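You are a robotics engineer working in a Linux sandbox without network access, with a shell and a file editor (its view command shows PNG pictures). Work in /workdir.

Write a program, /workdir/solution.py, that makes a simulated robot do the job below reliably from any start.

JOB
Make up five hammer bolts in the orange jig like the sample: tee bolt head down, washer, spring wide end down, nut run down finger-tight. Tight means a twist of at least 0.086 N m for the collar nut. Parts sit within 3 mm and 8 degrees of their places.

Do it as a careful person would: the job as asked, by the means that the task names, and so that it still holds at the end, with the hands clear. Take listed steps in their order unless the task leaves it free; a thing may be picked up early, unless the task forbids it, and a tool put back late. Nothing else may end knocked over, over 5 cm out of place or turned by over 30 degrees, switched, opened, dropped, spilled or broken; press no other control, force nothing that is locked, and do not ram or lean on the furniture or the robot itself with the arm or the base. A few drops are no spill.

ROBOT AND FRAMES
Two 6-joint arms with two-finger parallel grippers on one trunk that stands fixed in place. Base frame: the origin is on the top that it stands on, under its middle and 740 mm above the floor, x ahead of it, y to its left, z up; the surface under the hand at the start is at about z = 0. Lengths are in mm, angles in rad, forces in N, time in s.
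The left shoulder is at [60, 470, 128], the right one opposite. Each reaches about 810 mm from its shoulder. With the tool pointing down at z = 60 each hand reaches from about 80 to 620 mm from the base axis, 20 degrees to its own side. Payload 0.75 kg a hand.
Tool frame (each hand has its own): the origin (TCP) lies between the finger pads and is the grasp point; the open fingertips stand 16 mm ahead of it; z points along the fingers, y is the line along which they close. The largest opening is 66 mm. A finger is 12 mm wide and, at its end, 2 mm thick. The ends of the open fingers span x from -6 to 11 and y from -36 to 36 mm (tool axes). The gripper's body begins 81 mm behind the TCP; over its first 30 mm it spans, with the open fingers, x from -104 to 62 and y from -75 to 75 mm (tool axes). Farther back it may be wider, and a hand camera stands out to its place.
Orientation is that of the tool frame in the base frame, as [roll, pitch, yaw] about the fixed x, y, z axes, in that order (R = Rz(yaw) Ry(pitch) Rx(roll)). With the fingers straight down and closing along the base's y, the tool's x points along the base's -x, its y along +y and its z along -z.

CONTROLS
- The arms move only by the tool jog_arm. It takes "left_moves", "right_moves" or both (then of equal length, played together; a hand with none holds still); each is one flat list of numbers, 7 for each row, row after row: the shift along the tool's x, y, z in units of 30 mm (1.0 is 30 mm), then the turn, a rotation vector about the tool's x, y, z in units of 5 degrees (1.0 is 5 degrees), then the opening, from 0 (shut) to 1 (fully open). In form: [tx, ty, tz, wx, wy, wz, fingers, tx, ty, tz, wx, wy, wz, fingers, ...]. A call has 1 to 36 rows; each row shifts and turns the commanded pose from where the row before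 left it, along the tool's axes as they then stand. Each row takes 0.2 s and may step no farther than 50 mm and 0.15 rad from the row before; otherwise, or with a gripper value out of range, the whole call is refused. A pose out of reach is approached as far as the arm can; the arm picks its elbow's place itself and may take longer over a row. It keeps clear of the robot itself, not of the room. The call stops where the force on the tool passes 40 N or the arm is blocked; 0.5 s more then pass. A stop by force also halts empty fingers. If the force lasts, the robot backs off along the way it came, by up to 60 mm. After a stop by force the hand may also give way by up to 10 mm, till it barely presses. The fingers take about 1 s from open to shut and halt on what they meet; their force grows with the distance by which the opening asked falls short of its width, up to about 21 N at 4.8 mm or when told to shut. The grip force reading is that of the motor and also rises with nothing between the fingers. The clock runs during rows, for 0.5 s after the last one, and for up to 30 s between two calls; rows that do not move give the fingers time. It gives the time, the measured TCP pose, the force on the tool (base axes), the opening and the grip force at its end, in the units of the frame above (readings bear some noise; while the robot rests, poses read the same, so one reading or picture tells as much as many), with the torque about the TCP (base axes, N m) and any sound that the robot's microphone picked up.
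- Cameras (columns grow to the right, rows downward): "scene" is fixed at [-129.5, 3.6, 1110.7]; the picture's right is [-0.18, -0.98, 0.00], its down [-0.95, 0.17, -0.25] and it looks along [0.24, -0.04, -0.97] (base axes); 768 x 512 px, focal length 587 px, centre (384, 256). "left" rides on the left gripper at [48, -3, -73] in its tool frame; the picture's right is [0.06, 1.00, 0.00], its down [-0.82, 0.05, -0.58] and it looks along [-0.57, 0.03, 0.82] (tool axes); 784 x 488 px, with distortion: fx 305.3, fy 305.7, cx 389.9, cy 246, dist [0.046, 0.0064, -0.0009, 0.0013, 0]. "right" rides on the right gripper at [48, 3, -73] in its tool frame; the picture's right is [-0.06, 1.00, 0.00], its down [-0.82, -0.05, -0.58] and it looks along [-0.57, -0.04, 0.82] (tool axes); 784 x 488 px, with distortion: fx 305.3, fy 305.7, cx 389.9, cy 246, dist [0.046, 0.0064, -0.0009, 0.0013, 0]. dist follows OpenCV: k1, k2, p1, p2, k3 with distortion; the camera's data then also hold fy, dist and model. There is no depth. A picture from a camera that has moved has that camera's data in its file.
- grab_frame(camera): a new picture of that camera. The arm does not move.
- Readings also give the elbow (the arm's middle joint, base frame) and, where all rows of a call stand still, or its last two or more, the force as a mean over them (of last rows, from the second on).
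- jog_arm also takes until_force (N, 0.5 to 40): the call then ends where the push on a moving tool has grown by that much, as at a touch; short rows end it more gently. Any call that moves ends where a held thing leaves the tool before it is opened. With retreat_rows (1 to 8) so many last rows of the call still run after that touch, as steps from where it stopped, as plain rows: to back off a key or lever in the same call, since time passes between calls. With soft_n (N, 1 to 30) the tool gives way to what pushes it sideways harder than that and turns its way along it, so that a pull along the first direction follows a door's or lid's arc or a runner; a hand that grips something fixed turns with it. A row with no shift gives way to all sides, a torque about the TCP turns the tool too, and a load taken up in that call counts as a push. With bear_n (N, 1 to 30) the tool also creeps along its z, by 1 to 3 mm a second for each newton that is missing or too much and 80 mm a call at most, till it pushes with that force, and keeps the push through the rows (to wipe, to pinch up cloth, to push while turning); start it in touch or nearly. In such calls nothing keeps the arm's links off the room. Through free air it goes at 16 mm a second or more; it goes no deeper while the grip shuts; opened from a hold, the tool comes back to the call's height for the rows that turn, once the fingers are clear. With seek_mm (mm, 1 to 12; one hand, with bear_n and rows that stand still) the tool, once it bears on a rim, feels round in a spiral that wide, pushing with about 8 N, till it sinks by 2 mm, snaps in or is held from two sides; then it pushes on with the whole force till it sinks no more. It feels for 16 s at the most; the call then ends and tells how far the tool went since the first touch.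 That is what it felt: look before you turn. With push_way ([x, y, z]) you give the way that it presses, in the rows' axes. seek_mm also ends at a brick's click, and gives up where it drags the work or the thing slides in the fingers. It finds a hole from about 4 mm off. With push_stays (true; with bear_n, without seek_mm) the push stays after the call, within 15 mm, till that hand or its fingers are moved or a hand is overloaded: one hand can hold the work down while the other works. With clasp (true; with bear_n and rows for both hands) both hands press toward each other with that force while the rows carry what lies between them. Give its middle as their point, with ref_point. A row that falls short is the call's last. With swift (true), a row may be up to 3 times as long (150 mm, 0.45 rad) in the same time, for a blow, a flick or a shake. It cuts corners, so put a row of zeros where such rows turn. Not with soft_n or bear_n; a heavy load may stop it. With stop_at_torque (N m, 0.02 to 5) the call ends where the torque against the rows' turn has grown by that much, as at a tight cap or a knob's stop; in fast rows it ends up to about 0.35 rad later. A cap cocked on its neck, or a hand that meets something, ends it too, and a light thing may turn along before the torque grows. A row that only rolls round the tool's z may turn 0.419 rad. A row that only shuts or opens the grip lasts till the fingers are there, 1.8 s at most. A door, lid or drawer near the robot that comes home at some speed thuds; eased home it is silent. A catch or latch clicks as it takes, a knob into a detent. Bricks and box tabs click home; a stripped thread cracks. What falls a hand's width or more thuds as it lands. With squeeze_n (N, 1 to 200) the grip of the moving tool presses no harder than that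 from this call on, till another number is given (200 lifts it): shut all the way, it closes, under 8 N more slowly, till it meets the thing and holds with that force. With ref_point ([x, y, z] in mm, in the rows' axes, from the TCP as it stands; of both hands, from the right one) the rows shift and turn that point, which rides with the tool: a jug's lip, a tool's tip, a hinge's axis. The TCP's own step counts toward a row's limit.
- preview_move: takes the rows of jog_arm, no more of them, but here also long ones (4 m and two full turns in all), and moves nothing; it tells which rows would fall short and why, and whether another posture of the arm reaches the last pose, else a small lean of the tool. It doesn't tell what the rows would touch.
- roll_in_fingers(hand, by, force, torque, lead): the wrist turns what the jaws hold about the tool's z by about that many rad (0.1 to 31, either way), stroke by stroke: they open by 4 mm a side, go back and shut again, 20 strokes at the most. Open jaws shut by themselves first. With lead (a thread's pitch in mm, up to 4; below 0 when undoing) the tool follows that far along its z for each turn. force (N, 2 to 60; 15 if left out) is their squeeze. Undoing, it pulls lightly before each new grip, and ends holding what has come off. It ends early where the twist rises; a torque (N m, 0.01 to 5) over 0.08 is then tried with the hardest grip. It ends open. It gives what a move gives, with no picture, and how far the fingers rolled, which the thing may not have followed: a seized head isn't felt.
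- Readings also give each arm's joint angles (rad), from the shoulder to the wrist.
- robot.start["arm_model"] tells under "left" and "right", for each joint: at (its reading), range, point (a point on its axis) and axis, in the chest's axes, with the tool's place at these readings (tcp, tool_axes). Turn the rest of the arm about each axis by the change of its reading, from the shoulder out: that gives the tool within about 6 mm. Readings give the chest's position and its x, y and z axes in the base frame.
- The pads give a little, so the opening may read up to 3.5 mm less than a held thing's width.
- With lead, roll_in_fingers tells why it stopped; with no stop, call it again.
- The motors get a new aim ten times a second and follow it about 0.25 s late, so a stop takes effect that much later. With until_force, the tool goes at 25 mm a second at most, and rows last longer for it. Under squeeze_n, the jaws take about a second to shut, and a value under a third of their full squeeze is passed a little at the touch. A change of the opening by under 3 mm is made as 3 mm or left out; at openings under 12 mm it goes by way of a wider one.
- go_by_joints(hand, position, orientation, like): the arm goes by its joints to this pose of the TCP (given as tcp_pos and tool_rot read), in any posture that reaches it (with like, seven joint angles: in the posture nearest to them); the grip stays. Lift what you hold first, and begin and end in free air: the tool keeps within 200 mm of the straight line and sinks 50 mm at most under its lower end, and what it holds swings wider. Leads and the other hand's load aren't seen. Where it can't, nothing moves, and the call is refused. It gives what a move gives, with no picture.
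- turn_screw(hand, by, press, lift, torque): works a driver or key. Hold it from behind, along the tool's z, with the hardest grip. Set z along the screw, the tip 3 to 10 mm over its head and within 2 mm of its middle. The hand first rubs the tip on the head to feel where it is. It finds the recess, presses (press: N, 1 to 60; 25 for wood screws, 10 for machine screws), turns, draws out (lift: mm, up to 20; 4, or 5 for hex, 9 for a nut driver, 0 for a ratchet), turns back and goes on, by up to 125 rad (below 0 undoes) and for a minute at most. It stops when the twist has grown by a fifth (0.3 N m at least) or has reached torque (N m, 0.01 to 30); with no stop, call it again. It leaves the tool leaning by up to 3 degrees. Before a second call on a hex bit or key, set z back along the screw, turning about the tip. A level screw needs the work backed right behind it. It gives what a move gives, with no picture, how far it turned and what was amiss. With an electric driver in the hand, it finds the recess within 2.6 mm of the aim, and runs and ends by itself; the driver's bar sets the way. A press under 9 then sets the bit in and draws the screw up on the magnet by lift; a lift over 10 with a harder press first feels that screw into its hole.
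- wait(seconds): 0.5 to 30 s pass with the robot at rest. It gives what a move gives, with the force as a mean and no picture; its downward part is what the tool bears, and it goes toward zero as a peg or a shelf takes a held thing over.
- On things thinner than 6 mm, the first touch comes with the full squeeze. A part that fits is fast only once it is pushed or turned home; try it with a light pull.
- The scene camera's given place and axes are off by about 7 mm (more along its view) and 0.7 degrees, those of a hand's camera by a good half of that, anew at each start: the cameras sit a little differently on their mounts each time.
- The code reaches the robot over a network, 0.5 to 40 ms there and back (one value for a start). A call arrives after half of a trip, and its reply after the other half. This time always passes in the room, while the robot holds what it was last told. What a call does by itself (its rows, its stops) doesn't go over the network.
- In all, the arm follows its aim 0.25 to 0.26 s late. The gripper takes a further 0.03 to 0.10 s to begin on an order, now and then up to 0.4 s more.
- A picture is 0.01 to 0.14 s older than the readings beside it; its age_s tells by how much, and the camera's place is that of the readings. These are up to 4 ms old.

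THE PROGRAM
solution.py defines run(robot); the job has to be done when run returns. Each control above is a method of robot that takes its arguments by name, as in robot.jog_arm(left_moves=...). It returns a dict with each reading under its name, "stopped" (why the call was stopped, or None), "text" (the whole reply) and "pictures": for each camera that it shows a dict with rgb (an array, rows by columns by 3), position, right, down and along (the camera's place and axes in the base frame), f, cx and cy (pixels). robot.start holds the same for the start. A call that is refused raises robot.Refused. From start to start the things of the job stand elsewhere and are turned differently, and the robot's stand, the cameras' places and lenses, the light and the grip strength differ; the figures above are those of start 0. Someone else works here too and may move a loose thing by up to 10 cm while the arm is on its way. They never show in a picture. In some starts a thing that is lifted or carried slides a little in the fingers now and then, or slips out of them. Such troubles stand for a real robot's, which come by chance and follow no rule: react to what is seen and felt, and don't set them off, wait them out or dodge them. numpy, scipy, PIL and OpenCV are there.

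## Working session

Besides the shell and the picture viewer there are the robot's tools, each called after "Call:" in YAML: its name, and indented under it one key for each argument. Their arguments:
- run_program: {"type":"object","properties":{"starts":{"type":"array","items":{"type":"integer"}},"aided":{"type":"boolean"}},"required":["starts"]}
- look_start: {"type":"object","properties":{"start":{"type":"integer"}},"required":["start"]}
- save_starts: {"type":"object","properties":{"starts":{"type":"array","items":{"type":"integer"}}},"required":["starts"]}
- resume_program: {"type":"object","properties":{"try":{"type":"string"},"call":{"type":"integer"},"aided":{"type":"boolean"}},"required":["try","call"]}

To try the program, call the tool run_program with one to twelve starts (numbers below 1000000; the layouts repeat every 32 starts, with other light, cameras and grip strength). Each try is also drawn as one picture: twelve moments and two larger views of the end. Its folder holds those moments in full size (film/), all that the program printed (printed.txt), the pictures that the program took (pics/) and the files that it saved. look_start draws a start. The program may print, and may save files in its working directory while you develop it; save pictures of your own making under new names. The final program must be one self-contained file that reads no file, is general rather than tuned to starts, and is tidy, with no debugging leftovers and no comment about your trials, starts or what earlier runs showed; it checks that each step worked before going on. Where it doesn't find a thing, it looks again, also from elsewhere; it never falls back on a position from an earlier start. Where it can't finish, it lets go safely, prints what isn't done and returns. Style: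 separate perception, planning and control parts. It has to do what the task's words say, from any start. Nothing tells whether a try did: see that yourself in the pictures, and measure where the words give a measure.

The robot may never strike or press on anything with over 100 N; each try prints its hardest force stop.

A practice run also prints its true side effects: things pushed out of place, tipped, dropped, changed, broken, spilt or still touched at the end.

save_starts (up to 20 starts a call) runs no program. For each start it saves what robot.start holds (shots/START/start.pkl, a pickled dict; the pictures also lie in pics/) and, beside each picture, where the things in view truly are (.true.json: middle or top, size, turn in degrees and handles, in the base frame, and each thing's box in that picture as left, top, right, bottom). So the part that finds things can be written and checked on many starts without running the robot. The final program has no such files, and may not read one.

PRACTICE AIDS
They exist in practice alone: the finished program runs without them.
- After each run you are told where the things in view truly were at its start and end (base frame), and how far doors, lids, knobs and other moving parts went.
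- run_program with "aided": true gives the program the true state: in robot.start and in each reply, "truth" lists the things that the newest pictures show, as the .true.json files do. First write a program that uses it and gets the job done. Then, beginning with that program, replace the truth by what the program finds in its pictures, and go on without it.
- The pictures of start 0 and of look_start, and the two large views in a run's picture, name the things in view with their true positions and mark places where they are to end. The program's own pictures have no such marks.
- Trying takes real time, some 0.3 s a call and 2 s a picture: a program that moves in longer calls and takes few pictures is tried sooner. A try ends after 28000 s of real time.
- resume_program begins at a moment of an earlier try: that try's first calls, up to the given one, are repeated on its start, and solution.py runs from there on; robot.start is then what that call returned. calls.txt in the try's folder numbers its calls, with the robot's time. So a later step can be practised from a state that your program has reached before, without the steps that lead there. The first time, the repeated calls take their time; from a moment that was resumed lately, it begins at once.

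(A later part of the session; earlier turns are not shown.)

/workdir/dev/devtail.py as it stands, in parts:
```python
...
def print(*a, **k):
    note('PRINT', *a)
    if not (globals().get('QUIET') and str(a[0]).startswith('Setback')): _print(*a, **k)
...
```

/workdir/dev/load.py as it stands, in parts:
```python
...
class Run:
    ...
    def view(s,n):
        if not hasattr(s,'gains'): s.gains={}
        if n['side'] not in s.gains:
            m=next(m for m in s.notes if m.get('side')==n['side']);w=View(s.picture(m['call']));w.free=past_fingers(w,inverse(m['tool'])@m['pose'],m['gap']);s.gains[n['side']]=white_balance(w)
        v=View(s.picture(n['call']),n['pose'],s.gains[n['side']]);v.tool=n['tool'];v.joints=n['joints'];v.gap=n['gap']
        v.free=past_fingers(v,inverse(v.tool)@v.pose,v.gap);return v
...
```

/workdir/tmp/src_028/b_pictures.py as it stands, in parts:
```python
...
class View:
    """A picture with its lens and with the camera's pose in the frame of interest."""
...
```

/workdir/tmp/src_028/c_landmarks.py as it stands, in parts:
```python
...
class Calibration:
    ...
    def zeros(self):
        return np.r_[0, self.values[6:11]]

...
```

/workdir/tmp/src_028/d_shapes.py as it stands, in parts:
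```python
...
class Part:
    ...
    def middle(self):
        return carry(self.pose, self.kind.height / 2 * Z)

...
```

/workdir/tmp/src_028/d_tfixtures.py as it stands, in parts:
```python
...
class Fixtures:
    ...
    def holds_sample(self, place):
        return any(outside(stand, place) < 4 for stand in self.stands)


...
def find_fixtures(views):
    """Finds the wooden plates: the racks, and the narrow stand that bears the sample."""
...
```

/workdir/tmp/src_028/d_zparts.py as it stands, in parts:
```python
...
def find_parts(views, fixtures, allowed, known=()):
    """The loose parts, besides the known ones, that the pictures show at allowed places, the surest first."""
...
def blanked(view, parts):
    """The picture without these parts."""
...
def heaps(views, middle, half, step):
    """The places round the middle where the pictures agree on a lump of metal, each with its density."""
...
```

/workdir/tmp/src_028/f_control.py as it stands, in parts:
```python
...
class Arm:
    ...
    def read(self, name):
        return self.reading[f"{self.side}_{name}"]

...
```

Call:
run_program:
  starts: [132,112,113,114,115,116,117,118,119,120,121,122]

```text
start 132: the simulator could not run this start; take another

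start 112: the simulator could not run this start; take another

start 113: the program ran to its end; ended at 2199 s after 1180 calls; force stops 0; side effects: none; picture: runs/028_start113/film.png
truly, at the start (base frame, mm): tee bolt middle [215.0, 345.0, 32.0], turned -90.0 degrees; wide washer middle [350.0, 345.0, 20.0], turned -90.0 degrees; cone spring middle [198.0, -192.0, 12.0], turned -113.0 degrees; tee bolt middle [215.0, 285.0, 32.0], turned -90.0 degrees; wide washer middle [350.0, 285.0, 20.0], turned -90.0 degrees; cone spring middle [104.0, -230.0, 12.0], turned -45.0 degrees; tee bolt middle [215.0, 113.0, 26.0], turned 102.0 degrees; wide washer middle [350.0, 225.0, 20.0], turned -90.0 degrees; cone spring middle [330.0, -428.0, 12.0], turned 69.0 degrees; tee bolt middle [68.0, 302.0, 26.0], turned -125.0 degrees; wide washer middle [410.0, 315.0, 20.0], turned -90.0 degrees; cone spring middle [267.0, -254.0, 12.0], turned 135.0 degrees; tee bolt middle [275.0, 255.0, 32.0], turned -90.0 degrees; wide washer middle [410.0, 255.0, 20.0], turned -90.0 degrees; cone spring middle [408.0, -223.0, 12.0], turned 152.0 degrees; collar nut middle [421.0, -147.0, 7.0], turned 57.0 degrees
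truly, at the end (base frame, mm): tee bolt middle [310.0, 108.0, 40.0], turned -93.0 degrees; wide washer middle [310.0, -20.0, 27.0], turned -125.0 degrees; cone spring middle [310.0, 108.0, 40.0], turned 88.0 degrees; tee bolt middle [310.0, 44.0, 40.0], turned -93.0 degrees; wide washer middle [310.0, 108.0, 27.0], turned -123.0 degrees; cone spring middle [310.0, -21.0, 40.0], turned -55.0 degrees; tee bolt middle [310.0, -84.0, 40.0], turned 87.0 degrees; wide washer middle [309.0, -85.0, 27.0], turned -125.0 degrees; cone spring middle [310.0, -149.0, 40.0], turned 118.0 degrees; tee bolt middle [310.0, -148.0, 40.0], turned -93.0 degrees; wide washer middle [310.0, 44.0, 27.0], turned -144.0 degrees; cone spring middle [310.0, 44.0, 40.0], turned 141.0 degrees; tee bolt middle [310.0, -20.0, 40.0], turned -93.0 degrees; wide washer middle [310.0, -148.0, 27.0], turned -64.0 degrees; cone spring middle [310.0, -84.0, 40.0], turned 165.0 degrees; collar nut middle [310.0, -148.0, 58.0], turned 44.0 degrees
All five hammer bolts are made up.
calls 1180 cpu 200 wall 1938

start 114: the simulator could not run this start; take another

start 115: the simulator could not run this start; take another

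start 116: the simulator could not run this start; take another

start 117: the simulator could not run this start; take another

start 118: the simulator could not run this start; take another

start 119: the simulator could not run this start; take another

start 120: the program did not end by itself; ended at 228 s after 138 calls; force stops 0; side effects: none; picture: runs/028_start120/film.png
truly, at the start (base frame, mm): tee bolt middle [215.0, 445.0, 32.0], turned -90.0 degrees; wide washer middle [350.0, 445.0, 20.0], turned -90.0 degrees; cone spring middle [329.0, -224.0, 12.0], turned -91.0 degrees; tee bolt middle [215.0, 385.0, 32.0], turned -90.0 degrees; wide washer middle [350.0, 385.0, 20.0], turned -90.0 degrees; cone spring middle [114.0, -127.0, 12.0], turned -46.0 degrees; tee bolt middle [100.0, 219.0, 26.0], turned 34.0 degrees; wide washer middle [350.0, 325.0, 20.0], turned -90.0 degrees; tee bolt middle [275.0, 415.0, 32.0], turned -90.0 degrees; wide washer middle [410.0, 415.0, 20.0], turned -90.0 degrees; cone spring middle [218.0, -151.0, 12.0], turned 92.0 degrees; tee bolt middle [275.0, 355.0, 32.0], turned -90.0 degrees; wide washer middle [410.0, 355.0, 20.0], turned -90.0 degrees; cone spring middle [241.0, -274.0, 12.0], turned 155.0 degrees; collar nut middle [444.0, -101.0, 7.0], turned 83.0 degrees; collar nut middle [360.0, -162.0, 7.0], turned 95.0 degrees
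truly, at the end (base frame, mm): tee bolt middle [215.0, 445.0, 32.0], turned -90.0 degrees; wide washer middle [350.0, 445.0, 20.0], turned -90.0 degrees; cone spring middle [329.0, -224.0, 12.0], turned -91.0 degrees; tee bolt middle [215.0, 385.0, 32.0], turned -90.0 degrees; wide washer middle [350.0, 385.0, 20.0], turned -90.0 degrees; cone spring middle [114.0, -127.0, 12.0], turned -46.0 degrees; tee bolt middle [100.0, 219.0, 26.0], turned 34.0 degrees; wide washer middle [350.0, 325.0, 20.0], turned -90.0 degrees; tee bolt middle [275.0, 415.0, 32.0], turned -90.0 degrees; wide washer middle [410.0, 415.0, 20.0], turned -90.0 degrees; cone spring middle [218.0, -151.0, 12.0], turned 92.0 degrees; tee bolt middle [275.0, 355.0, 32.0], turned -90.0 degrees; wide washer middle [410.0, 355.0, 20.0], turned -90.0 degrees; cone spring middle [241.0, -274.0, 12.0], turned 155.0 degrees; collar nut middle [444.0, -101.0, 7.0], turned 83.0 degrees; collar nut middle [360.0, -162.0, 7.0], turned 95.0 degrees

start 121: the simulator could not run this start; take another

start 122: the simulator could not run this start; take another
```

```bash
cd /workdir && ls -d runs/028* && for d in runs/028*; do echo $d; ls $d | head -20; done; tail -5 runs/028_start120/calls.txt; echo ---; cat runs/028_start120/printed.txt; free -m; ps aux --sort=-%mem | head -8
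```

```text
runs/028_start112
runs/028_start113
runs/028_start114
runs/028_start115
runs/028_start116
runs/028_start117
runs/028_start118
runs/028_start119
runs/028_start120
runs/028_start121
runs/028_start122
runs/028_start132
runs/028_start112
pics
printed.txt
solution.py
runs/028_start113
calls.txt
film
film.png
log.pkl
notes.txt
pics
printed.txt
solution.py
runs/028_start114
pics
printed.txt
solution.py
runs/028_start115
pics
printed.txt
solution.py
runs/028_start116
pics
printed.txt
solution.py
runs/028_start117
pics
printed.txt
solution.py
runs/028_start118
pics
printed.txt
solution.py
runs/028_start119
pics
printed.txt
solution.py
runs/028_start120
calls.txt
film
film.png
pics
printed.txt
solution.py
runs/028_start121
pics
printed.txt
solution.py
runs/028_start122
pics
printed.txt
solution.py
runs/028_start132
pics
printed.txt
solution.py
134 225.7 s jog_arm
135 225.8 s grab_frame
136 226.5 s go_by_joints
137 228.3 s jog_arm
138 228.3 s grab_frame
---
               total        used        free      shared  buff/cache   available
Mem:            3984         375        3450          13         402        3609
Swap:              0           0           0
USER       PID %CPU %MEM    VSZ   RSS TTY      STAT START   TIME COMMAND
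root         1  0.8  0.3  67620 14464 ?        S<Ll 04:58   4:32 /process_api --firecracker-init --addr 0.0.0.0:2024 --max-ws-buffer-size 32768 --block-local-connections --log-vsock-port 5002 --control-vsock-port 5001 --listen-vsock-port 2024 --tcp-readiness-only --auth-required
agent    32283  0.0  0.1   7112  4216 ?        R    13:50   0:00 ps aux --sort=-%mem
agent    32284  0.0  0.0   7696  3300 ?        S    13:50   0:00 head -8
agent      446  0.0  0.0   6036  3284 ?        Ss   04:58   0:01 bash /dev/fd/3
agent    32251  0.0  0.0   6036  3284 ?        S    13:50   0:00 bash /dev/fd/3
agent    32252 10.0  0.0   5776  2992 ?        S    13:50   0:00 bash /dev/fd/3
```

```bash
cd /workdir && for d in runs/028*; do echo "$d pics=$(ls $d/pics | wc -l) last=$(ls -t --time-style=full-iso -l $d/pics | sed -n 2p | awk '{print $7,$9}') printed=[$(head -c 300 $d/printed.txt)]"; done; ls -l --time-style=full-iso runs/028_start120 runs/028_start112 runs/028_start113; uptime
```

```text
runs/028_start112 pics=92 last=00:00:00.000000000 000_left.json printed=[]
runs/028_start113 pics=442 last=00:00:00.000000000 000_left.json printed=[All five hammer bolts are made up.
calls 1180 cpu 200 wall 1938]
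runs/028_start114 pics=92 last=00:00:00.000000000 000_left.json printed=[]
runs/028_start115 pics=92 last=00:00:00.000000000 000_left.json printed=[]
runs/028_start116 pics=92 last=00:00:00.000000000 000_left.json printed=[]
runs/028_start117 pics=92 last=00:00:00.000000000 000_left.json printed=[]
runs/028_start118 pics=92 last=00:00:00.000000000 000_left.json printed=[]
runs/028_start119 pics=92 last=00:00:00.000000000 000_left.json printed=[]
runs/028_start120 pics=92 last=00:00:00.000000000 000_left.json printed=[]
runs/028_start121 pics=92 last=00:00:00.000000000 000_left.json printed=[]
runs/028_start122 pics=92 last=00:00:00.000000000 000_left.json printed=[]
runs/028_start132 pics=92 last=00:00:00.000000000 000_left.json printed=[]
runs/028_start112:
total 128
drwxr-xr-x 2 agent agent   4096 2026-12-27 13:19:07.133106869 +0000 pics
-rw-r--r-- 1 agent agent      0 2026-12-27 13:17:06.482017487 +0000 printed.txt
-rw-r--r-- 1 agent agent 124715 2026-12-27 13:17:06.097451719 +0000 solution.py

runs/028_start113:
total 74372
-rw-r--r-- 1 agent agent    25458 1970-01-01 00:00:00.000000000 +0000 calls.txt
drwxr-xr-x 2 agent agent     4096 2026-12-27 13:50:05.678246938 +0000 film
-rw-r--r-- 1 agent agent  1500460 1970-01-01 00:00:00.000000000 +0000 film.png
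-rw-r--r-- 1 agent agent 74454193 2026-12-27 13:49:36.862248232 +0000 log.pkl
-rw-r--r-- 1 agent agent    12089 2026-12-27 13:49:36.914531810 +0000 notes.txt
drwxr-xr-x 2 agent agent    20480 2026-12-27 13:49:33.754248372 +0000 pics
-rw-r--r-- 1 agent agent       64 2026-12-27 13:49:36.390248253 +0000 printed.txt
-rw-r--r-- 1 agent agent   124715 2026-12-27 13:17:17.038003641 +0000 solution.py

runs/028_start120:
total 1456
-rw-r--r-- 1 agent agent    2960 1970-01-01 00:00:00.000000000 +0000 calls.txt
drwxr-xr-x 2 agent agent    4096 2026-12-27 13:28:36.854304818 +0000 film
-rw-r--r-- 1 agent agent 1348286 1970-01-01 00:00:00.000000000 +0000 film.png
drwxr-xr-x 2 agent agent    4096 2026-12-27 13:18:59.001295287 +0000 pics
-rw-r--r-- 1 agent agent       0 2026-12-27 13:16:57.161492447 +0000 printed.txt
-rw-r--r-- 1 agent agent  124715 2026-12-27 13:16:56.842336254 +0000 solution.py
 13:50:32 up  8:51,  0 users,  load average: 0.11, 0.52, 4.02
```

```bash
cd /workdir && (dmesg 2>&1 | tail -8); cat src/b_pictures.py; cat dev/load.py
```

```text
bash: line 286: dmesg: command not found


# =============================================================================
# Perception: pictures and edges
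# =============================================================================

TABLE_COLOUR = np.array([0.77, 1.0, 0.89])


class View:
    """A picture with its lens and with the camera's pose in the frame of interest."""

    def __init__(self, picture, pose=None, gains=(1, 1, 1)):
        self.picture, self.rgb, self.gains = picture, picture["rgb"], np.float32(gains)
        self.size = np.array(self.rgb.shape[1::-1])
        self.focal = np.array([picture["f"], picture.get("fy", picture["f"])])
        self.centre = np.array([picture["cx"], picture["cy"]])
        self.distortion = np.array(picture.get("dist", np.zeros(5)), float)
        self.given = frame_of_axes(picture["position"], [picture[k] for k in ("right", "down", "along")])
        self.pose = self.given if pose is None else pose
        self.free = np.ones(self.rgb.shape[:2], bool)

    @property
    def eye(self):
        return self.pose[:3, 3]

    def seen_from(self, pose):
        """The same picture with another pose of the camera."""
        view = copy.copy(self)
        view.pose = pose
        return view

    def without(self, mask):
        """The same picture with these pixels blanked out."""
        view = copy.copy(self)
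        view.free, view.metal, view.near_metal = self.free & ~mask, self.metal * ~mask, self.near_metal * ~mask
        return view

    @cached_property
    def colour(self):
        """The balanced picture; the red of overexposed orange is made up from its green and blue."""
        red, green, blue = np.moveaxis(self.rgb * self.gains, 2, 0)
        clipped = (self.rgb[..., 0] > 248) & (green > 1.2 * blue)
        red = np.maximum(red, clipped * (green + 1.4 * (green - blue)))
        return cv2.GaussianBlur(np.dstack([red, green, blue]), (0, 0), 0.7)

    @cached_property
    def metal(self):
        """Per pixel, from 0 to 1: greyer, yellower or brighter than the table nearby, and not wood or orange."""
        green, warm, light = greenness(self.colour), warmth(self.colour), self.colour[..., 1]
        table = (green > 0.05) & (warm < 0.01) & self.free
        sums = (np.dstack([green, warm, light, table]) * table[..., None]).astype(np.float32)
        sums = cv2.GaussianBlur(cv2.resize(sums, None, fx=1 / 8, fy=1 / 8, interpolation=cv2.INTER_AREA), (0, 0), 4)
        sums = cv2.resize(sums, tuple(self.size.tolist())) + 0.02 * np.array([0.065, -0.04, np.median(light), 1])
        table_green, table_warm, table_light = np.moveaxis(sums[..., :3] / sums[..., 3:], 2, 0)
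        unlike = np.max([(0.85 - green / table_green) / 0.17, (warm - table_warm - 0.014) / 0.018,
                         (light / table_light - 1.25) / 0.2], axis=0)
        seam = widened(table, 2) & widened(warm > 0.13, 2)
        return (np.clip(np.minimum(unlike, (0.13 - warm) / 0.05), 0, 1) * self.free * ~seam).astype(np.float32)

    @cached_property
    def near_metal(self):
        return cv2.dilate(self.metal, np.ones((5, 5)))

    def project(self, points, pose=None):
        pose = self.pose if pose is None else pose
        seen = (np.asarray(points, float) - pose[:3, 3]) @ pose[:3, :3]
        depth = np.maximum(seen[..., 2], 0.3 * length(seen))
        x, y = seen[..., 0] / depth, seen[..., 1] / depth
        k1, k2, p1, p2, k3 = self.distortion
        r = x * x + y * y
        gain = 1 + r * (k1 + r * (k2 + r * k3))
        bent = [x * gain + 2 * p1 * x * y + p2 * (r + 2 * x * x),
                y * gain + 2 * p2 * x * y + p1 * (r + 2 * y * y)]
        return np.stack(bent, -1) * self.focal + self.centre

    def rays(self, pixels):
        flat = (np.array(pixels, float).reshape(-1, 1, 2) - self.centre) / self.focal
        flat = cv2.undistortPoints(flat, np.eye(3), self.distortion).reshape(-1, 2)
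        return np.c_[flat, np.ones(len(flat))] @ self.pose[:3, :3].T

    def on_level(self, pixels, height):
        """Where the rays through the pixels meet a level plane."""
        rays = self.rays(pixels)
        return self.eye + rays * ((height - self.eye[2]) / np.minimum(rays[:, 2], -1e-3))[:, None]

    def lookup(self, image, pixels):
        columns, rows = (np.clip(np.rint(pixels[..., i]), 0, self.size[i] - 1).astype(int) for i in (0, 1))
        return image[rows, columns]

    def shows(self, pixels, border=4):
        inside = ((pixels >= border) & (pixels < self.size - border)).all(-1)
        return inside & self.lookup(self.free, pixels)

    def sample(self, pixels):
        pixels = pixels.astype(np.float32)
        return cv2.remap(self.colour, pixels[..., 0], pixels[..., 1], cv2.INTER_LINEAR,
                         borderMode=cv2.BORDER_REPLICATE)

    def edge_field(self, blur):
        """Per pixel, the edge's strength (0 to 1) times the cosine and sine of twice its angle."""
        cache = self.__dict__.setdefault("fields", {})
        if blur not in cache:
            dx, dy = (cv2.Sobel(self.colour, cv2.CV_32F, *order) / 8 for order in ((1, 0), (0, 1)))
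            doubled = np.dstack([(dx * dx - dy * dy).sum(2), (2 * dx * dy).sum(2)])
            knee = 1.5 + 0.035 * cv2.blur(self.colour.mean(2), (9, 9))
            doubled /= (length(doubled) + knee * knee)[..., None]
            cache[blur] = cv2.GaussianBlur(doubled, (0, 0), blur)
        return cache[blur]

    def outline(self, points, tangents, pose=None):
        """The pixels of edge points and the edges' normals in the picture."""
        pixels = self.project(points, pose)
        along = unit(self.project(points + 0.1 * tangents, pose) - pixels)
        return pixels, np.stack([-along[..., 1], along[..., 0]], -1)

    def agreement(self, pixels, normals, blur):
        """For each point, how well the picture has an edge with that normal there."""
        found = self.lookup(self.edge_field(blur), pixels)
        nx, ny = normals[..., 0], normals[..., 1]
        return found[..., 0] * (nx * nx - ny * ny) + found[..., 1] * 2 * nx * ny

    def trace(self, pixels, normals, reach, judge):
        """Searches along each normal for the edge that the judge rates best.

        Returns the edges' pixels and which of them were found."""
        offsets = np.arange(-reach - 3, reach + 3.01, 0.5)
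        line = pixels[:, None] + normals[:, None] * offsets[:, None]
        aside = normals[:, None, ::-1] * [1, -1]
        profile = sum(self.sample(line + aside * k) for k in (-1, 0, 1)) / 3
        strength, weight = judge(profile, offsets / reach)
        peak = (strength >= np.roll(strength, 1, 1)) & (strength >= np.roll(strength, -1, 1))
        merit = strength * weight * peak * (abs(offsets) <= reach) * self.shows(line)
        best = np.clip(merit.argmax(1), 1, len(offsets) - 2)
        rows = np.arange(len(best))
        before, top, after = (strength[rows, best + k] for k in (-1, 0, 1))
        finer = np.clip(0.5 * (before - after) / np.minimum(before - 2 * top + after, -1e-6), -1, 1)
        return pixels + normals * (offsets[best] + 0.5 * finer)[:, None], merit[rows, best] > 0


def widened(mask, pixels):
    return cv2.dilate(mask.astype(np.uint8), np.ones((2 * pixels + 1,) * 2)) > 0


def white_balance(view):
    """The gains that give the table, which fills most of the picture, its usual green."""
    colours = view.rgb[view.free] + 1.0
    ratios = colours / colours[:, 1:2]
    return TABLE_COLOUR / np.median(ratios[ratios[:, 0] < 0.96], axis=0)


def rise(profile):
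    """The slope along profiles that are sampled every half pixel, per pixel."""
    return sum(np.roll(profile, -k, 1) - np.roll(profile, k, 1) for k in (1, 2)) / 3


def any_edge(profile, nearness):
    strength = length(rise(profile))
    return strength, (strength > 2.5) * np.exp(-nearness ** 2) / np.sqrt(strength + 5)


def redness(colour):
    return (colour[..., 0] - colour[..., 1]) / (colour.sum(-1) + 20)


def greenness(colour):
    return (colour[..., 1] - (colour[..., 0] + colour[..., 2]) / 2) / (colour.sum(-1) + 20)


def warmth(colour):
    return (colour[..., 0] - colour[..., 2]) / (colour.sum(-1) + 20)


def orange(colour):
    return (greenness(colour) < 0) & (warmth(colour) > 0.08)


def segment(start, end, count):
    """Edge points and their tangents along a straight piece."""
    start, end = np.array(start, float), np.array(end, float)
    shares = (np.arange(count) + 0.5) / count
    return start + np.outer(shares, end - start), np.tile(unit(end - start), (count, 1))


def circle(radius, height, count, start=0.0, end=2 * np.pi):
    angles = start + (np.arange(count) + 0.5) / count * (end - start)
    cos, sin = np.cos(angles), np.sin(angles)
    return np.c_[radius * cos, radius * sin, np.full(count, height)], np.c_[-sin, cos, 0 * cos]


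def joined(pieces):
    return tuple(np.concatenate(column) for column in zip(*pieces))


def fit_edges(misses, x, steps, spread, scale, rounds=4):
    """Robust Gauss-Newton on the misses (pixels), with a prior that holds x near zero.

    Returns x, the misses, and the information that they give on x."""
    prior = np.diag(1 / np.square(spread))
    for _ in range(rounds):
        miss, jacobian = slopes(misses, x, steps)
        weighted = jacobian.T / (1 + (miss / scale) ** 2) / (0.7 * scale) ** 2
        information = weighted @ jacobian
        x = x - np.linalg.solve(information + prior, weighted @ miss + prior @ x)
    return x, misses(x), information
import glob,pickle,sys,os
def source(): return ''.join(open(f).read() for f in sorted(glob.glob('/workdir/src/*.py')))
exec(compile(source(),'ALL','exec'))
np.set_printoptions(precision=2,suppress=True,linewidth=200)
def mont(ims, cols, scale=1.0):
    ims=[cv2.resize(i,None,fx=scale,fy=scale,interpolation=cv2.INTER_AREA) if scale!=1 else i for i in ims]
    h=max(i.shape[0] for i in ims); w=max(i.shape[1] for i in ims)
    M=np.zeros(((len(ims)+cols-1)//cols*h,cols*w,3),np.uint8)
    for k,i in enumerate(ims):
        r,c=divmod(k,cols); M[r*h:r*h+i.shape[0],c*w:c*w+i.shape[1]]=i
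    return M
def shot(s): return pickle.load(open(f'/workdir/shots/{s}/start.pkl','rb'))
def readpose(o,side): return frame(o[side+'_tcp_pos'],Rotation.from_euler('xyz',o[side+'_tool_rot']).as_matrix())
class Run:
    def __init__(s,name):
        s.dir=sorted(glob.glob(f'/workdir/runs/{name}*'),key=len)[0]
        s.start,s.log,s.notes=pickle.load(open(s.dir+'/log.pkl','rb'))
    def picture(s,call,cam=None):
        o=s.log[call-1][2]['pictures'];cam=cam or list(o)[0]
        k=sum(1 for e in s.log[:call] if cam in e[2]['pictures'])
        f=sorted(glob.glob(f'{s.dir}/pics/*_{cam}.png'),key=lambda f:int(f.split('/')[-1].split('_')[0]))[k]
        return dict(o[cam],rgb=cv2.imread(f)[...,::-1].copy())
    def view(s,n):
        if not hasattr(s,'gains'): s.gains={}
        if n['side'] not in s.gains:
            m=next(m for m in s.notes if m.get('side')==n['side']);w=View(s.picture(m['call']));w.free=past_fingers(w,inverse(m['tool'])@m['pose'],m['gap']);s.gains[n['side']]=white_balance(w)
        v=View(s.picture(n['call']),n['pose'],s.gains[n['side']]);v.tool=n['tool'];v.joints=n['joints'];v.gap=n['gap']
        v.free=past_fingers(v,inverse(v.tool)@v.pose,v.gap);return v
def dots(im,px,col,k=1,off=(0,0)):
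    for p in (np.reshape(px,(-1,2))-off+.5)*k-.5: cv2.circle(im,(int(p[0]*16),int(p[1]*16)),12,col,-1,cv2.LINE_AA,4)
def save(im,name='a'): cv2.imwrite(f'/workdir/tmp/{name}.png',np.ascontiguousarray(im[...,::-1]))
KN={k.name:k for k in KINDS}
exec(open('/workdir/dev/state.py').read())
def note(*a): pass
def asPart(p): return p and Part(KN[p[0]],p[1],p[2],mk_imprint(p[3]) if len(p)>3 else None)
def armstate(n): return n['state']['arms'][n['side']=='right']
def offset(R):
    w=np.array([t['centre'] for t in R.start['truth'] if t['name']=='wide washer' and abs(t['centre'][2]-20)<1]);return np.array([40,245,0])-w.min(0)*[1,1,0]
def truth_of(R,n,kind,p):
    T=[t for t in n['truth'] or [] if kind.name in t['name']]
    if T:
        t=min(T,key=lambda t:length(t['centre']+offset(R)-p));c=t['centre']+offset(R)
        if length(c-p)<25: return c,t['yaw'],t['tilt']
def overlay(v,parts,half=90,k=2,cols=((255,0,0),(0,0,255),(255,255,0))):
    c=np.clip(v.project(parts[0].middle).astype(int)-half,0,v.size-2*half)
    im=cv2.resize(v.rgb[c[1]:c[1]+2*half,c[0]:c[0]+2*half],None,fx=k,fy=k,interpolation=cv2.INTER_CUBIC)
    for p,col in zip(parts,cols): dots(im,v.project(carry(p.pose,p.kind.shape.edges(carry(inverse(p.pose),v.eye))[0])),col,k,c)
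    return im
def model_of(R,n):
    side=n['side'];m=Calibration.__new__(Calibration);m.__dict__.update(armstate(n)['model']);m.chain=Chain(R.start['arm_model'][side],R.start['chest position']);return m
def solve(m,S,spread,its=15):
    m=copy.copy(m);m.values=np.zeros(len(spread))
    for _ in range(its):
        A,b=np.diag(spread**-2.0),-m.values/spread**2
        for q,pose,W in S:
            cam,J=m.camera(q);miss=difference(pose,cam)
            A+=J.T@W@J;b+=J.T@W@miss
        m.values=m.values+np.linalg.solve(A,b)
    return m,np.array([(lambda d:d@W@d)(difference(pose,m.camera(q)[0])) for q,pose,W in S])
```

```bash
cd /workdir && cat src/d_tfixtures.py src/d_zparts.py
```

```text
# =============================================================================
# Perception: the racks and the sample's stand
# =============================================================================

FACES = np.vstack([circle(1, 0, 16, -np.pi / 16, 31 * np.pi / 16)[0], Z])
RACK_PLATE, RACK_PEG, RACK_TOP = 6.0, 18.0, 26.0
STAND_DEPTH, SAMPLE_TOP, CARD_TOP = 63.0, 73.0, 121.0


def block(points, grow=0.0):
    """An obstacle that stands on the table: its extent along each of the FACES."""
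    return (np.asarray(points) @ FACES.T).max(0) + grow


def post(place, radius, top):
    return block(ring(radius, top)[0] + place * [1, 1, 0])


JIG = block(rectangle(0 * Z, JIG_HALF, [JIG_TOP] * 4, 2)[0])
NEXT_WORKPLACE = block(list(itertools.product((-160, 500), (-560, -1200), [60])))


def blocks_of(part):
    return [block(carry(part.pose, piece.corners)) for piece in part.kind.shape.pieces]


def outside(obstacle, points):
    """How far points lie beside an obstacle's footprint; negative within it."""
    return (np.asarray(points) @ FACES[:-1].T - obstacle[:-1]).max(-1)


@dataclass
class Fixtures:
    """The wooden racks, and the stand with the sample and its card, as obstacles."""

    racks: list = field(default_factory=list)
    stands: list = field(default_factory=list)

    def supports(self, kind, place):
        """The heights on which a part of this kind can rest near the place."""
        heights, within = [], False
        on_rack = [RACK_PLATE, RACK_PEG] if kind is WASHER else [RACK_PLATE]
        for obstacle, tops in [(JIG, [JIG_TOP])] + [(rack, on_rack) for rack in self.racks]:
            beside = outside(obstacle, place)
            heights += tops if beside < 5 else []
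            within |= beside < -20
        return heights + ([] if within else [0.0])

    def ground(self, place):
        """The height of the jig's top, a rack's plate or the table at the place."""
        if outside(JIG, place) < 0:
            return JIG_TOP
        return RACK_PLATE if self.near_rack(place, 0) else 0.0

    def near_rack(self, place, distance):
        return any(outside(rack, place) < distance for rack in self.racks)

    def holds_sample(self, place):
        return any(outside(stand, place) < 4 for stand in self.stands)


def sample_stand(footprint):
    """The obstacles of the stand and of the card along its far side, or None if the plate is not that narrow."""
    corners = np.c_[cv2.boxPoints(cv2.minAreaRect(footprint[:, :2].astype(np.float32))), np.zeros(4)]
    across, along = sorted(np.diff(corners[:3], axis=0), key=length)
    if length(across) > 1.6 * STAND_DEPTH or length(along) < 2.5 * STAND_DEPTH or abs(corners[:, 1].mean()) > 450:
        return None
    back = unit(across) * np.sign(across[0])
    front = corners[np.argsort(corners @ back)[:2]]
    rear = front + STAND_DEPTH * back
    return [block(np.vstack([front, rear]) + SAMPLE_TOP * Z), block(rear + (CARD_TOP - 7) * Z, 7)]


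def find_fixtures(views):
    """Finds the wooden plates: the racks, and the narrow stand that bears the sample."""
    grid = np.stack(np.meshgrid(np.arange(-400, 450, 4.0), np.arange(-660, 660, 4.0), [0]), -1)[:, :, 0]
    votes = np.zeros(grid.shape[:2], int)
    for view in views:
        pixels = view.project(grid + RACK_PLATE * Z)
        colours = view.lookup(view.colour, pixels)
        votes += view.shows(pixels) * (1 * (warmth(colours) > 0.14) - (redness(colours) < -0.02))
    fixtures = Fixtures()
    mask = (votes > 0) & (outside(JIG, grid) > 12)
    count, labels = cv2.connectedComponents(cv2.morphologyEx(mask.astype(np.uint8), cv2.MORPH_OPEN, np.ones((2, 2))))
    for label in np.flatnonzero(np.bincount(labels.ravel(), minlength=count)[1:] > 200) + 1:
        footprint = grid[labels == label]
        if stand := sample_stand(footprint):
            fixtures.stands += stand
        else:
            fixtures.racks.append(block(footprint + RACK_TOP * Z))
    return fixtures


# =============================================================================
# Perception: finding the parts
# =============================================================================

RESTING = (4, 4, 0.3, 0.01, 0.01, 0.25)
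SETTLED = (4, 4, 1, 0.03, 0.03, 0.25)
TUMBLED = (4, 4, 4, 0.25, 0.25, 0.25)
GRIPPED = (1.5, 0.3, 1, 0.005, 0.04, 0.03)
SEATED = (3, 3, 0.03, 0.002, 0.002, 0.1)
SEATED_WELL = (1.5, 1.5, 0.1, 0.005, 0.005, 0.2)
STACKED = (3, 3, 1.5, 0.03, 0.03, 0.2)
THREADED = (0.7, 0.7, 3, 0.02, 0.02, 0.2)
SEEN_IN_STACK = {BOLT: 0.25, WASHER: 0.25, SPRING: 0.08, NUT: 0.35}


def edges_at(view, shape, pose):
    """The points and tangents, in the world, of the edges that a shape at this pose turns to the camera."""
    points, tangents = shape.edges(carry(inverse(pose), view.eye))
    return carry(pose, points), tangents @ pose[:3, :3].T


def edge_merits(view, points, tangents, shifts, blur):
    """For each shift (pixels), how well the edges lie on those of metal in the picture."""
    pixels, normals = view.outline(points, tangents)
    moved = pixels + shifts[:, None]
    merits = view.agreement(moved, normals, blur) * view.lookup(view.near_metal, moved) - 0.15
    return (merits * view.shows(moved)).mean(1)


def match(view, shape, pose, reach):
    """Slides the shape's edges over the picture by up to so many pixels.

    Returns the merit of the best place and the pose that is shifted there, level."""
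    points, tangents = edges_at(view, shape, pose)
    step = max(2, round(reach / 7))
    shifts = lattice(np.arange(-(reach // step), reach // step + 1) * step, 2)
    merits, middle = edge_merits(view, points, tangents, shifts, 0.75 * step), points.mean(0)
    best = view.on_level(view.project(middle) + shifts[merits.argmax()], middle[2])[0]
    return merits.max(), shifted(pose, best - middle)


def edge_support(view, shape, pose):
    """How well the shape's edges agree with the picture, and the share of them that is in sight."""
    pixels, normals = view.outline(*edges_at(view, shape, pose))
    shown = view.shows(pixels)
    agreement = view.agreement(pixels, normals, 0.6) * view.lookup(view.near_metal, pixels)
    return max(0.0, agreement[shown].sum()) / max(shown.sum(), 1), shown.mean()


def overlap(view, shape, pose):
    """How well the shape's silhouette coincides with the metal round it, from 0 to 1."""
    outline = view.project(carry(pose, shape.corners))
    border = max(2, round(5 * view.focal[0] / length(pose[:3, 3] - view.eye)))
    low = np.clip(outline.min(0).astype(int) - border, 0, view.size - 1)
    high = np.clip(outline.max(0).astype(int) + border + 1, low + 1, view.size)
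    window = np.s_[low[1]:high[1], low[0]:high[0]]
    canvas = np.zeros(view.free[window].shape, np.uint8)
    shape.paint(canvas, lambda points: np.int32((view.project(carry(pose, points)) - low) * 2 ** FINE_BITS))
    inside, metal = canvas * view.free[window], view.metal[window]
    return (inside * metal).sum() / (np.maximum(inside, metal).sum() + 1)


def likeness(view, shape, pose):
    agreement, shown = edge_support(view, shape, pose)
    return np.sqrt(agreement) * overlap(view, shape, pose) * min(1.0, shown / 0.75)


def fit_shape(views, shape, pose, spread, radii=(4, 2.5, 2)):
    """The pose near the given one that puts the shape's edges on those of the pictures."""
    step = np.zeros(6)
    for radius in radii:
        now, traces = nudged(pose, step), []
        for view in views:
            points, tangents = shape.edges(carry(inverse(now), view.eye))
            pixels, normals = view.outline(carry(now, points), tangents @ now[:3, :3].T)
            edges, seen = view.trace(pixels, normals, radius, any_edge)
            seen &= view.agreement(edges, normals, 0.6) > 0.2
            traces.append((view, points[seen], edges[seen], normals[seen]))

        def misses(x):
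            return np.concatenate([((view.project(carry(nudged(pose, x), points)) - edges) * normals).sum(1)
                                   for view, points, edges, normals in traces])

        step = fit_edges(misses, step, POSE_STEPS, spread, max(radius / 3, 0.8), rounds=2)[0]
    return nudged(pose, step)


def spots(view):
    """The pixels where a patch of metal of about a part's size lies."""
    scale = view.focal[0] / view.eye[2]
    edgy = cv2.dilate(length(view.edge_field(0.6)), np.ones((int(6 * scale) + 1,) * 2)) > 0.5
    metal = cv2.morphologyEx(view.metal, cv2.MORPH_OPEN, np.ones((2, 2))) * edgy
    density = cv2.GaussianBlur(metal, (0, 0), 11 * scale) - 0.7 * cv2.blur(view.metal, (int(70 * scale),) * 2)
    peaks = (density == cv2.dilate(density, np.ones((int(28 * scale),) * 2))) & (density > 0.12)
    peaks = np.argwhere(peaks)[:, ::-1].astype(float)
    return peaks[view.shows(peaks, 10)]


def fitted(views, kind, pose, spread=RESTING):
    pose = fit_shape(views, kind.shape, pose, spread)
    return Part(kind, pose, likeness(views[-1], kind.shape, pose))


def refined(view, part):
    """A part fitted anew to a very close picture, and rated by its edges or, if they are faint, by its silhouette."""
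    shape = part.kind.shape
    pose = fit_shape([view], shape, part.pose, RESTING)
    if part.kind in (BOLT, NUT) and part.upright:
        spins = [pose @ frame(rotation=turn(spin * DEGREE * Z)) for spin in range(-16, 17, 2)]
        pose = fit_shape([view], shape, max(spins, key=lambda pose: edge_support(view, shape, pose)), RESTING, (2.5, 2))
    silhouette = overlap(view, shape, pose) - (0.1 if part.tumbled else 0.35)
    return replace(part, pose=pose, score=max(edge_support(view, shape, pose)[0], silhouette))


def identify(view, pixel, fixtures, reach=13.0):
    """The parts, of any kind and however they rest, that best explain the picture near the pixel."""
    tries = []
    for kind in KINDS:
        for rest in kind.rests:
            middle = Part(kind, kind.resting(rest, 0 * Z)[0]).middle[2]
            for height in fixtures.supports(kind, view.on_level(pixel, middle + RACK_PLATE)[0]):
                place = view.on_level(pixel, middle + height)[0] - middle * Z
                pixels = int(reach * view.focal[0] / (view.eye[2] - middle))
                found = [match(view, kind.shape, pose, pixels) for pose in kind.resting(rest, place)]
                found.sort(key=lambda item: -item[0])
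                tries += [Part(kind, pose, likeness(view, kind.shape, pose)) for _, pose in found[:2]]
    tries.sort(key=lambda part: -part.score)
    return sorted((fitted([view], part.kind, part.pose) for part in tries[:7]), key=merit, reverse=True)


def confirmed(views, part):
    """The part as fitted to, and rated by, all the pictures that have it in plain sight."""
    shape = part.kind.shape
    views = [view for view in views if length((part.middle - view.eye)[:2]) < 1.2 * view.eye[2]
             and view.shows(view.project(carry(part.pose, shape.corners))).mean() > 0.8]
    if len(views) < 2:
        return Part(part.kind, part.pose, 0.85 * part.score)
    pose = fit_shape(views, shape, part.pose, RESTING, (3, 2))
    scores = sorted(likeness(view, shape, fit_shape([view], shape, pose, (1, 1, 0.1, 0.01, 0.01, 0.01), (2,)))
                    for view in views)
    return Part(part.kind, pose, np.mean(scores[-max(2, len(scores) - 1):]))


def merit(part):
    """The score, less for a part that does not stand as such parts mostly do."""
    return part.score * (1.0 if part.tilt < 0.3 else 0.85)


def covers(part, view, pixel):
    outline = cv2.convexHull(view.project(carry(part.pose, part.kind.shape.corners)).astype(np.float32))
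    return cv2.pointPolygonTest(outline, tuple(pixel), True) > -2


def find_parts(views, fixtures, allowed, known=()):
    """The loose parts, besides the known ones, that the pictures show at allowed places, the surest first."""
    found = []
    for view in views:
        for pixel in spots(view):
            place = view.on_level(pixel, 12)[0]
            if (not allowed(place) or length((place - view.eye)[:2]) > 1.1 * view.eye[2]
                    or any(covers(part, view, pixel) for part in [*known, *(p for p in found if p.score > SURE)])):
                continue
            tries = [part for part in identify(view, pixel, fixtures) if part.score > FAINT]
            found += sorted((confirmed(views, part) for part in tries[:5]), key=merit)[-1:]
    parts = []
    for part in sorted(found, key=merit, reverse=True):
        if part.score > FAINT and all(length((part.middle - other.middle)[:2]) > 22 for other in [*known, *parts]):
            parts.append(part)
    return parts


def blanked(view, parts):
    """The picture without these parts."""
    canvas = np.zeros(view.free.shape, np.uint8)
    for part in parts:
        for piece in part.kind.shape.pieces:
            cv2.fillConvexPoly(canvas, cv2.convexHull(np.int32(view.project(carry(part.pose, piece.corners)))), 1)
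    return view.without(widened(canvas, 4))


def heaps(views, middle, half, step):
    """The places round the middle where the pictures agree on a lump of metal, each with its density."""
    grid = np.stack(np.meshgrid(*[np.arange(-h, h, step) for h in half], np.arange(2, 42, step)), -1)
    grid, votes = grid + middle * [1, 1, 0], 0
    for view in views:
        pixels = view.project(grid)
        steep = length((grid - view.eye)[..., :2]) < 1.2 * view.eye[2]
        votes = votes + steep * view.shows(pixels) * (view.lookup(cv2.blur(view.metal, (3, 3)), pixels) - 0.55)
    filled = votes > 0.5
    slabs = 1.0 * ndimage.maximum_filter1d(filled, int(12 / step))
    close, wide = (ndimage.gaussian_filter(slabs, (blur / step, blur / step, 0), mode="nearest") for blur in (9, 35))
    density, points = (close - wide).max(2), grid[filled]
    peaks = (density == ndimage.maximum_filter(density, int(40 / step))) & (density > 0.15) & (wide.max(2) < 0.3)
    return [(points[length((points - peak)[:, :2]) < 32].mean(0), value)
            for peak, value in zip(grid[peaks][:, 0], density[peaks])]


def attitudes(kind):
    """Rotations that come near to every way in which a part of this kind can lie."""
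    pace = 0.22 if kind is BOLT else 0.3
    for tilt in np.arange(0, (np.pi / 2 if kind is WASHER else np.pi) + 0.1, pace):
        for heading in np.linspace(0, 2 * np.pi, 1 + int(2 * np.pi * abs(np.sin(tilt)) / pace), endpoint=False):
            for spin in kind.headings()[::1 if kind is NUT else 2]:
                yield turn(heading * Z) @ turn(tilt * X) @ turn(spin * Z)


def best_placed(views, shape, poses, place, shifts, count):
    """So many of the poses, all near the place, each slid by the one of the shifts that suits the pictures best."""
    moves, tries = [view.project(place + shifts) - view.project(place) for view in views], []
    for pose in poses:
        merits = sum(edge_merits(view, *edges_at(view, shape, pose), move, 2.5) for view, move in zip(views, moves))
        tries.append((merits.max(), shifted(pose, shifts[merits.argmax()])))
    return [pose for _, pose in sorted(tries, key=lambda item: -item[0])[:count]]


def fitted_all_round(views, kind, pose, spread):
    """A part fitted to the pictures, and rated by the three best of them; less if it sinks into the table."""
    part = Part(kind, fit_shape(views, kind.shape, pose, spread, (7, 5, 3, 2, 2)), tumbled=True)
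    scores = sorted(likeness(view, kind.shape, part.pose) for view in views)
    return replace(part, score=np.mean(scores[-3:]) * np.interp(part.floor, [-8, -2], [0.5, 1]))


def find_resting(views, kind, place, fixtures):
    """The part of this kind, lying still by itself near the place, that best explains the pictures."""
    shifts, poses = lattice(np.arange(-15, 16, 2.5), 2) @ [X, Y], []
    for rest, height in itertools.product(kind.rests, fixtures.supports(kind, place)):
        poses += best_placed(views, kind.shape, kind.resting(rest, np.r_[place[:2], height]), place, shifts, 2)
    return max((fitted_all_round(views, kind, pose, SETTLED) for pose in poses), key=lambda part: part.score)


def find_propped(views, kind, place):
    """The part of this kind, lying in any way at the place, that best explains the pictures."""
    centre = kind.shape.edges(1000 * X)[0].mean(0)
    poses = [frame(place - rotation @ centre, rotation) for rotation in attitudes(kind)]
    poses = best_placed(views, kind.shape, poses, place, lattice(np.arange(-7.5, 8, 3), 3), 12)
    best = max((fitted_all_round(views, kind, pose, TUMBLED) for pose in poses), key=lambda part: part.score)
    spun = [best.pose @ frame(rotation=turn(spin * DEGREE * Z)) for spin in (-30, -15, 15, 30)]
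    return max([best] + [fitted_all_round(views, kind, pose, TUMBLED) for pose in spun], key=lambda part: part.score)


def find_tumbled(views, kind, place, fixtures):
    """The part of this kind near the place; it is taken to lie by itself unless another way fits clearly better."""
    resting, propped = find_resting(views, kind, place, fixtures), find_propped(views, kind, place)
    return propped if propped.score > 1.2 * resting.score else resting


class Imprint:
    """The edges that a part shows in one close picture, set back onto its shape."""

    def __init__(self, view, part):
        view = view.seen_from(inverse(part.pose) @ view.pose)
        canvas = np.zeros(view.free.shape, np.uint8)
        part.kind.shape.paint(canvas, lambda points: np.int32(view.project(points) * 2 ** FINE_BITS))
        ridges = cv2.Canny(np.uint8(view.colour.clip(0, 255)), 25, 50, L2gradient=True) > 0
        pixels = np.argwhere(ridges & view.free & (cv2.dilate(canvas, np.ones((5, 5))) > 0))[::2, ::-1]
        known = part.kind.shape.edges(view.eye)[0]
        depths = length(known - view.eye)[length(pixels[:, None] - view.project(known)).argmin(1)]
        doubled = view.lookup(view.edge_field(0.6), pixels)
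        angles = np.arctan2(doubled[:, 1], doubled[:, 0]) / 2
        self.points = view.eye + unit(view.rays(pixels)) * depths[:, None]
        self.tangents = np.c_[-np.sin(angles), np.cos(angles)] @ view.pose[:3, :2].T

    def edges(self, eye):
        return self.points, self.tangents

    def support(self, view, pose, blur):
        pixels, normals = view.outline(carry(pose, self.points), self.tangents @ pose[:3, :3].T)
        shown = view.shows(pixels)
        return view.agreement(pixels, normals, blur)[shown].sum() / max(shown.sum(), 0.7 * len(shown))


def find_again(view, part, others, spread):
    """A part by its imprint: near its last pose, or near one of the others if that fits clearly better."""
    others = sorted(others, key=lambda pose: -part.imprint.support(view, pose, 1.5))
    poses = [fit_shape([view], part.imprint, pose, spread) for pose in [part.pose] + others[:4]]
    scores = np.array([part.imprint.support(view, pose, 0.6) for pose in poses])
    best = np.argmax(scores * [1.1, 1, 1, 1, 1])
    return replace(part, pose=poses[best], score=scores[best])


def find_held(view, held):
    """The held part in the tool frame, allowing for a slide or a swivel between the pads."""
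    pivot = frame([PAD_MIDDLE, 0, FINGERTIP - held.kind.grip.bite])
    slides = [z * Z for z in range(-4, 14)] + [x * X + z * Z for x in (-6, -4, -2, 2, 4, 6) for z in (0, 4)]
    slips = [nudged(pivot, np.r_[slide, swivel * Y]) @ inverse(pivot) @ held.pose
             for slide, swivel in itertools.product(slides, np.arange(-5, 6) * 5 * DEGREE)]
    return find_again(view.seen_from(inverse(view.tool) @ view.pose), held, slips, GRIPPED)


def find_seated(view, part, pocket):
    """A part that has just been let go, supposing that it has come to rest in its seat."""
    seated = frame(pocket + part.kind.seat * Z, turn(np.cross(part.pose[:3, 2], Z)) @ part.pose[:3, :3])
    others = [shifted(seated, shift) for shift in lattice(range(-4, 5), 2) @ [X, Y]]
    return find_again(view, part.at(seated), others, SEATED)


def find_nut(view, pocket, height):
    """The nut on the pocket's bolt, at about that height, in a picture from between the fingers."""
    tries = [match(view, NUT.shape, frame(pocket + height * Z, turn(spin * Z)), 6) for spin in NUT.headings()]
    return max((fitted([view], NUT, pose, STACKED) for _, pose in tries), key=lambda part: part.score)


def sideways(view, kind, pocket, nut):
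    """How far the washer or the spring under a nut lies off the pocket's axis, along the fingers' closing line."""
    screens = [Cylinder(13.5, nut.pose[2, 3], 80), Cylinder(10 if kind is WASHER else 6.5, 0, 80)]
    shifts = lattice(np.arange(-4, 4.1, 0.4), 2) @ [X, Y]
    merits = []
    for spin in kind.headings():
        pose = frame(pocket + kind.seat * Z, turn(spin * Z))
        points, tangents = edges_at(view, kind.shape, pose)
        seen = ~np.any([screen.hides(points - pocket, view.eye - pocket) for screen in screens], axis=0)
        pixels, normals = view.project(points[seen] + shifts[:, None]), view.outline(points[seen], tangents[seen])[1]
        merits.append((view.agreement(pixels, normals, 0.8) * view.shows(pixels)).mean(1))
    return shifts[np.max(merits, axis=0).argmax()] @ view.tool[:3, 1]


def read_stack(view, pocket):
    """The parts that a pocket holds, from the bolt up, in a picture from the side."""
    stack = []
    for kind in KINDS:
        def support(pose):
            return edge_support(view, kind.shape, pose)[0]

        heights = kind.seat + np.arange(0, 13 if kind is NUT else 1, 2.0)
        spins = [np.pi / 2] if kind is BOLT else kind.headings()
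        poses = sorted((frame(pocket + z * Z, turn(spin * Z)) for z in heights for spin in spins), key=support)
        pose = max((fit_shape([view], kind.shape, pose, THREADED if kind is NUT else SEATED_WELL)
                    for pose in poses[-4:]), key=support)
        stack.append(Part(kind, pose, support(pose)))
    note("stacked", *[p.score for p in stack], stack[-1].pose[2, 3] - NUT.seat)
    return stack[:max([i + 1 for i, part in enumerate(stack) if part.score > SEEN_IN_STACK[part.kind]] + [0])]
```

```bash
cd /workdir && cat > tmp/m1.py <<'EOF'
import resource,time
rss=lambda: resource.getrusage(resource.RUSAGE_SELF).ru_maxrss//1024
exec(open('/workdir/dev/load.py').read())
print('base',rss())
import os
if not os.path.exists('tmp/survey113.pkl'):
    R=Run('028_start113')
    N=[n for n in R.notes if n['call']<=140]
    first=next(i for i,n in enumerate(R.notes) if n['state']['fixtures'])
    N=R.notes[first-20:first]
    V=[R.view(n) for n in N]
    pickle.dump([(v.picture,v.pose,v.gains,v.free) for v in V],open('tmp/survey113.pkl','wb')); print([n['call'] for n in N]); sys.exit()
V=[]
for p,pose,g,free in pickle.load(open('tmp/survey113.pkl','rb')):
    v=View(p,pose,g);v.free=free;V.append(v)
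print('views',rss());t=time.process_time()
fx=find_fixtures(V);print('fixtures',rss())
V=[blanked(v,[]) for v in V];print('blanked',rss())
P=find_parts(V,fx,lambda p: -380<p[0]<350 and abs(p[1])<560 and not fx.holds_sample(p));print('parts',rss(),len(P))
print(sorted((p.kind.name[0],round(float(p.score),3),*p.middle.round(1).tolist()) for p in P))
print([list(v.__dict__.get('fields',{})) for v in V])
V=[blanked(v,P) for v in V];print('blanked',rss())
heaps(V,np.zeros(3),(365,560),4);print('heaps',rss(),time.process_time()-t)
EOF
python3 tmp/m1.py; python3 tmp/m1.py
```

```text
base 79
[78, 81, 84, 87, 90, 93, 96, 99, 102, 105, 111, 114, 117, 120, 123, 126, 129, 132, 135, 138]
base 80
views 110
fixtures 238
blanked 393
parts 426 33
[('b', 0.203, -342.2, 29.0, 26.3), ('b', 0.224, -319.2, -426.2, 26.1), ('b', 0.233, -352.1, 6.9, 26.0), ('b', 0.268, -271.1, 47.8, 26.2), ('b', 0.276, -271.1, 3.8, 26.2), ('b', 0.285, 218.3, 72.3, 26.1), ('b', 0.296, 220.9, -75.9, 26.1), ('b', 0.308, -323.0, -468.9, 12.2), ('b', 0.315, -320.6, 493.6, 26.0), ('b', 0.329, -357.5, 46.5, 12.1), ('b', 0.589, -94.6, 133.1, 26.0), ('b', 0.602, -35.2, 274.7, 32.1), ('b', 0.633, -95.2, 304.7, 32.6), ('b', 0.65, -94.8, 364.8, 32.4), ('b', 0.692, -242.1, 321.5, 26.5), ('n', 0.22, 254.2, 9.3, 10.8), ('n', 0.234, 253.5, -32.5, 5.8), ('n', 0.68, 109.8, -267.2, 6.6), ('n', 0.682, 188.4, -258.2, 5.9), ('n', 0.701, 100.7, -319.5, 6.3), ('n', 0.708, 238.3, -335.0, 5.2), ('n', 0.712, 110.4, -127.1, 6.5), ('s', 0.277, 221.7, -1.7, 13.6), ('s', 0.518, -113.0, -172.4, 11.9), ('s', 0.522, -42.4, -235.0, 11.7), ('s', 0.523, -206.2, -209.7, 12.1), ('s', 0.547, 97.7, -202.4, 12.1), ('s', 0.554, 19.8, -408.0, 11.9), ('w', 0.781, 99.3, 274.9, 19.8), ('w', 0.783, 39.5, 245.0, 19.6), ('w', 0.785, 39.4, 364.8, 19.3), ('w',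 0.787, 99.3, 334.8, 19.7), ('w', 0.791, 39.5, 304.9, 19.2)]
[[0.6, 1.5], [0.6, 1.5], [0.6, 1.5], [0.6, 1.5], [0.6, 1.5], [0.6, 1.5], [0.6], [0.6], [0.6], [0.6], [0.6, 1.5], [0.6, 1.5], [0.6, 1.5], [0.6, 1.5], [0.6, 1.5], [0.6, 1.5], [0.6], [0.6, 1.5], [0.6, 1.5], [0.6, 1.5]]
blanked 439
heaps 517 42.285897991
```

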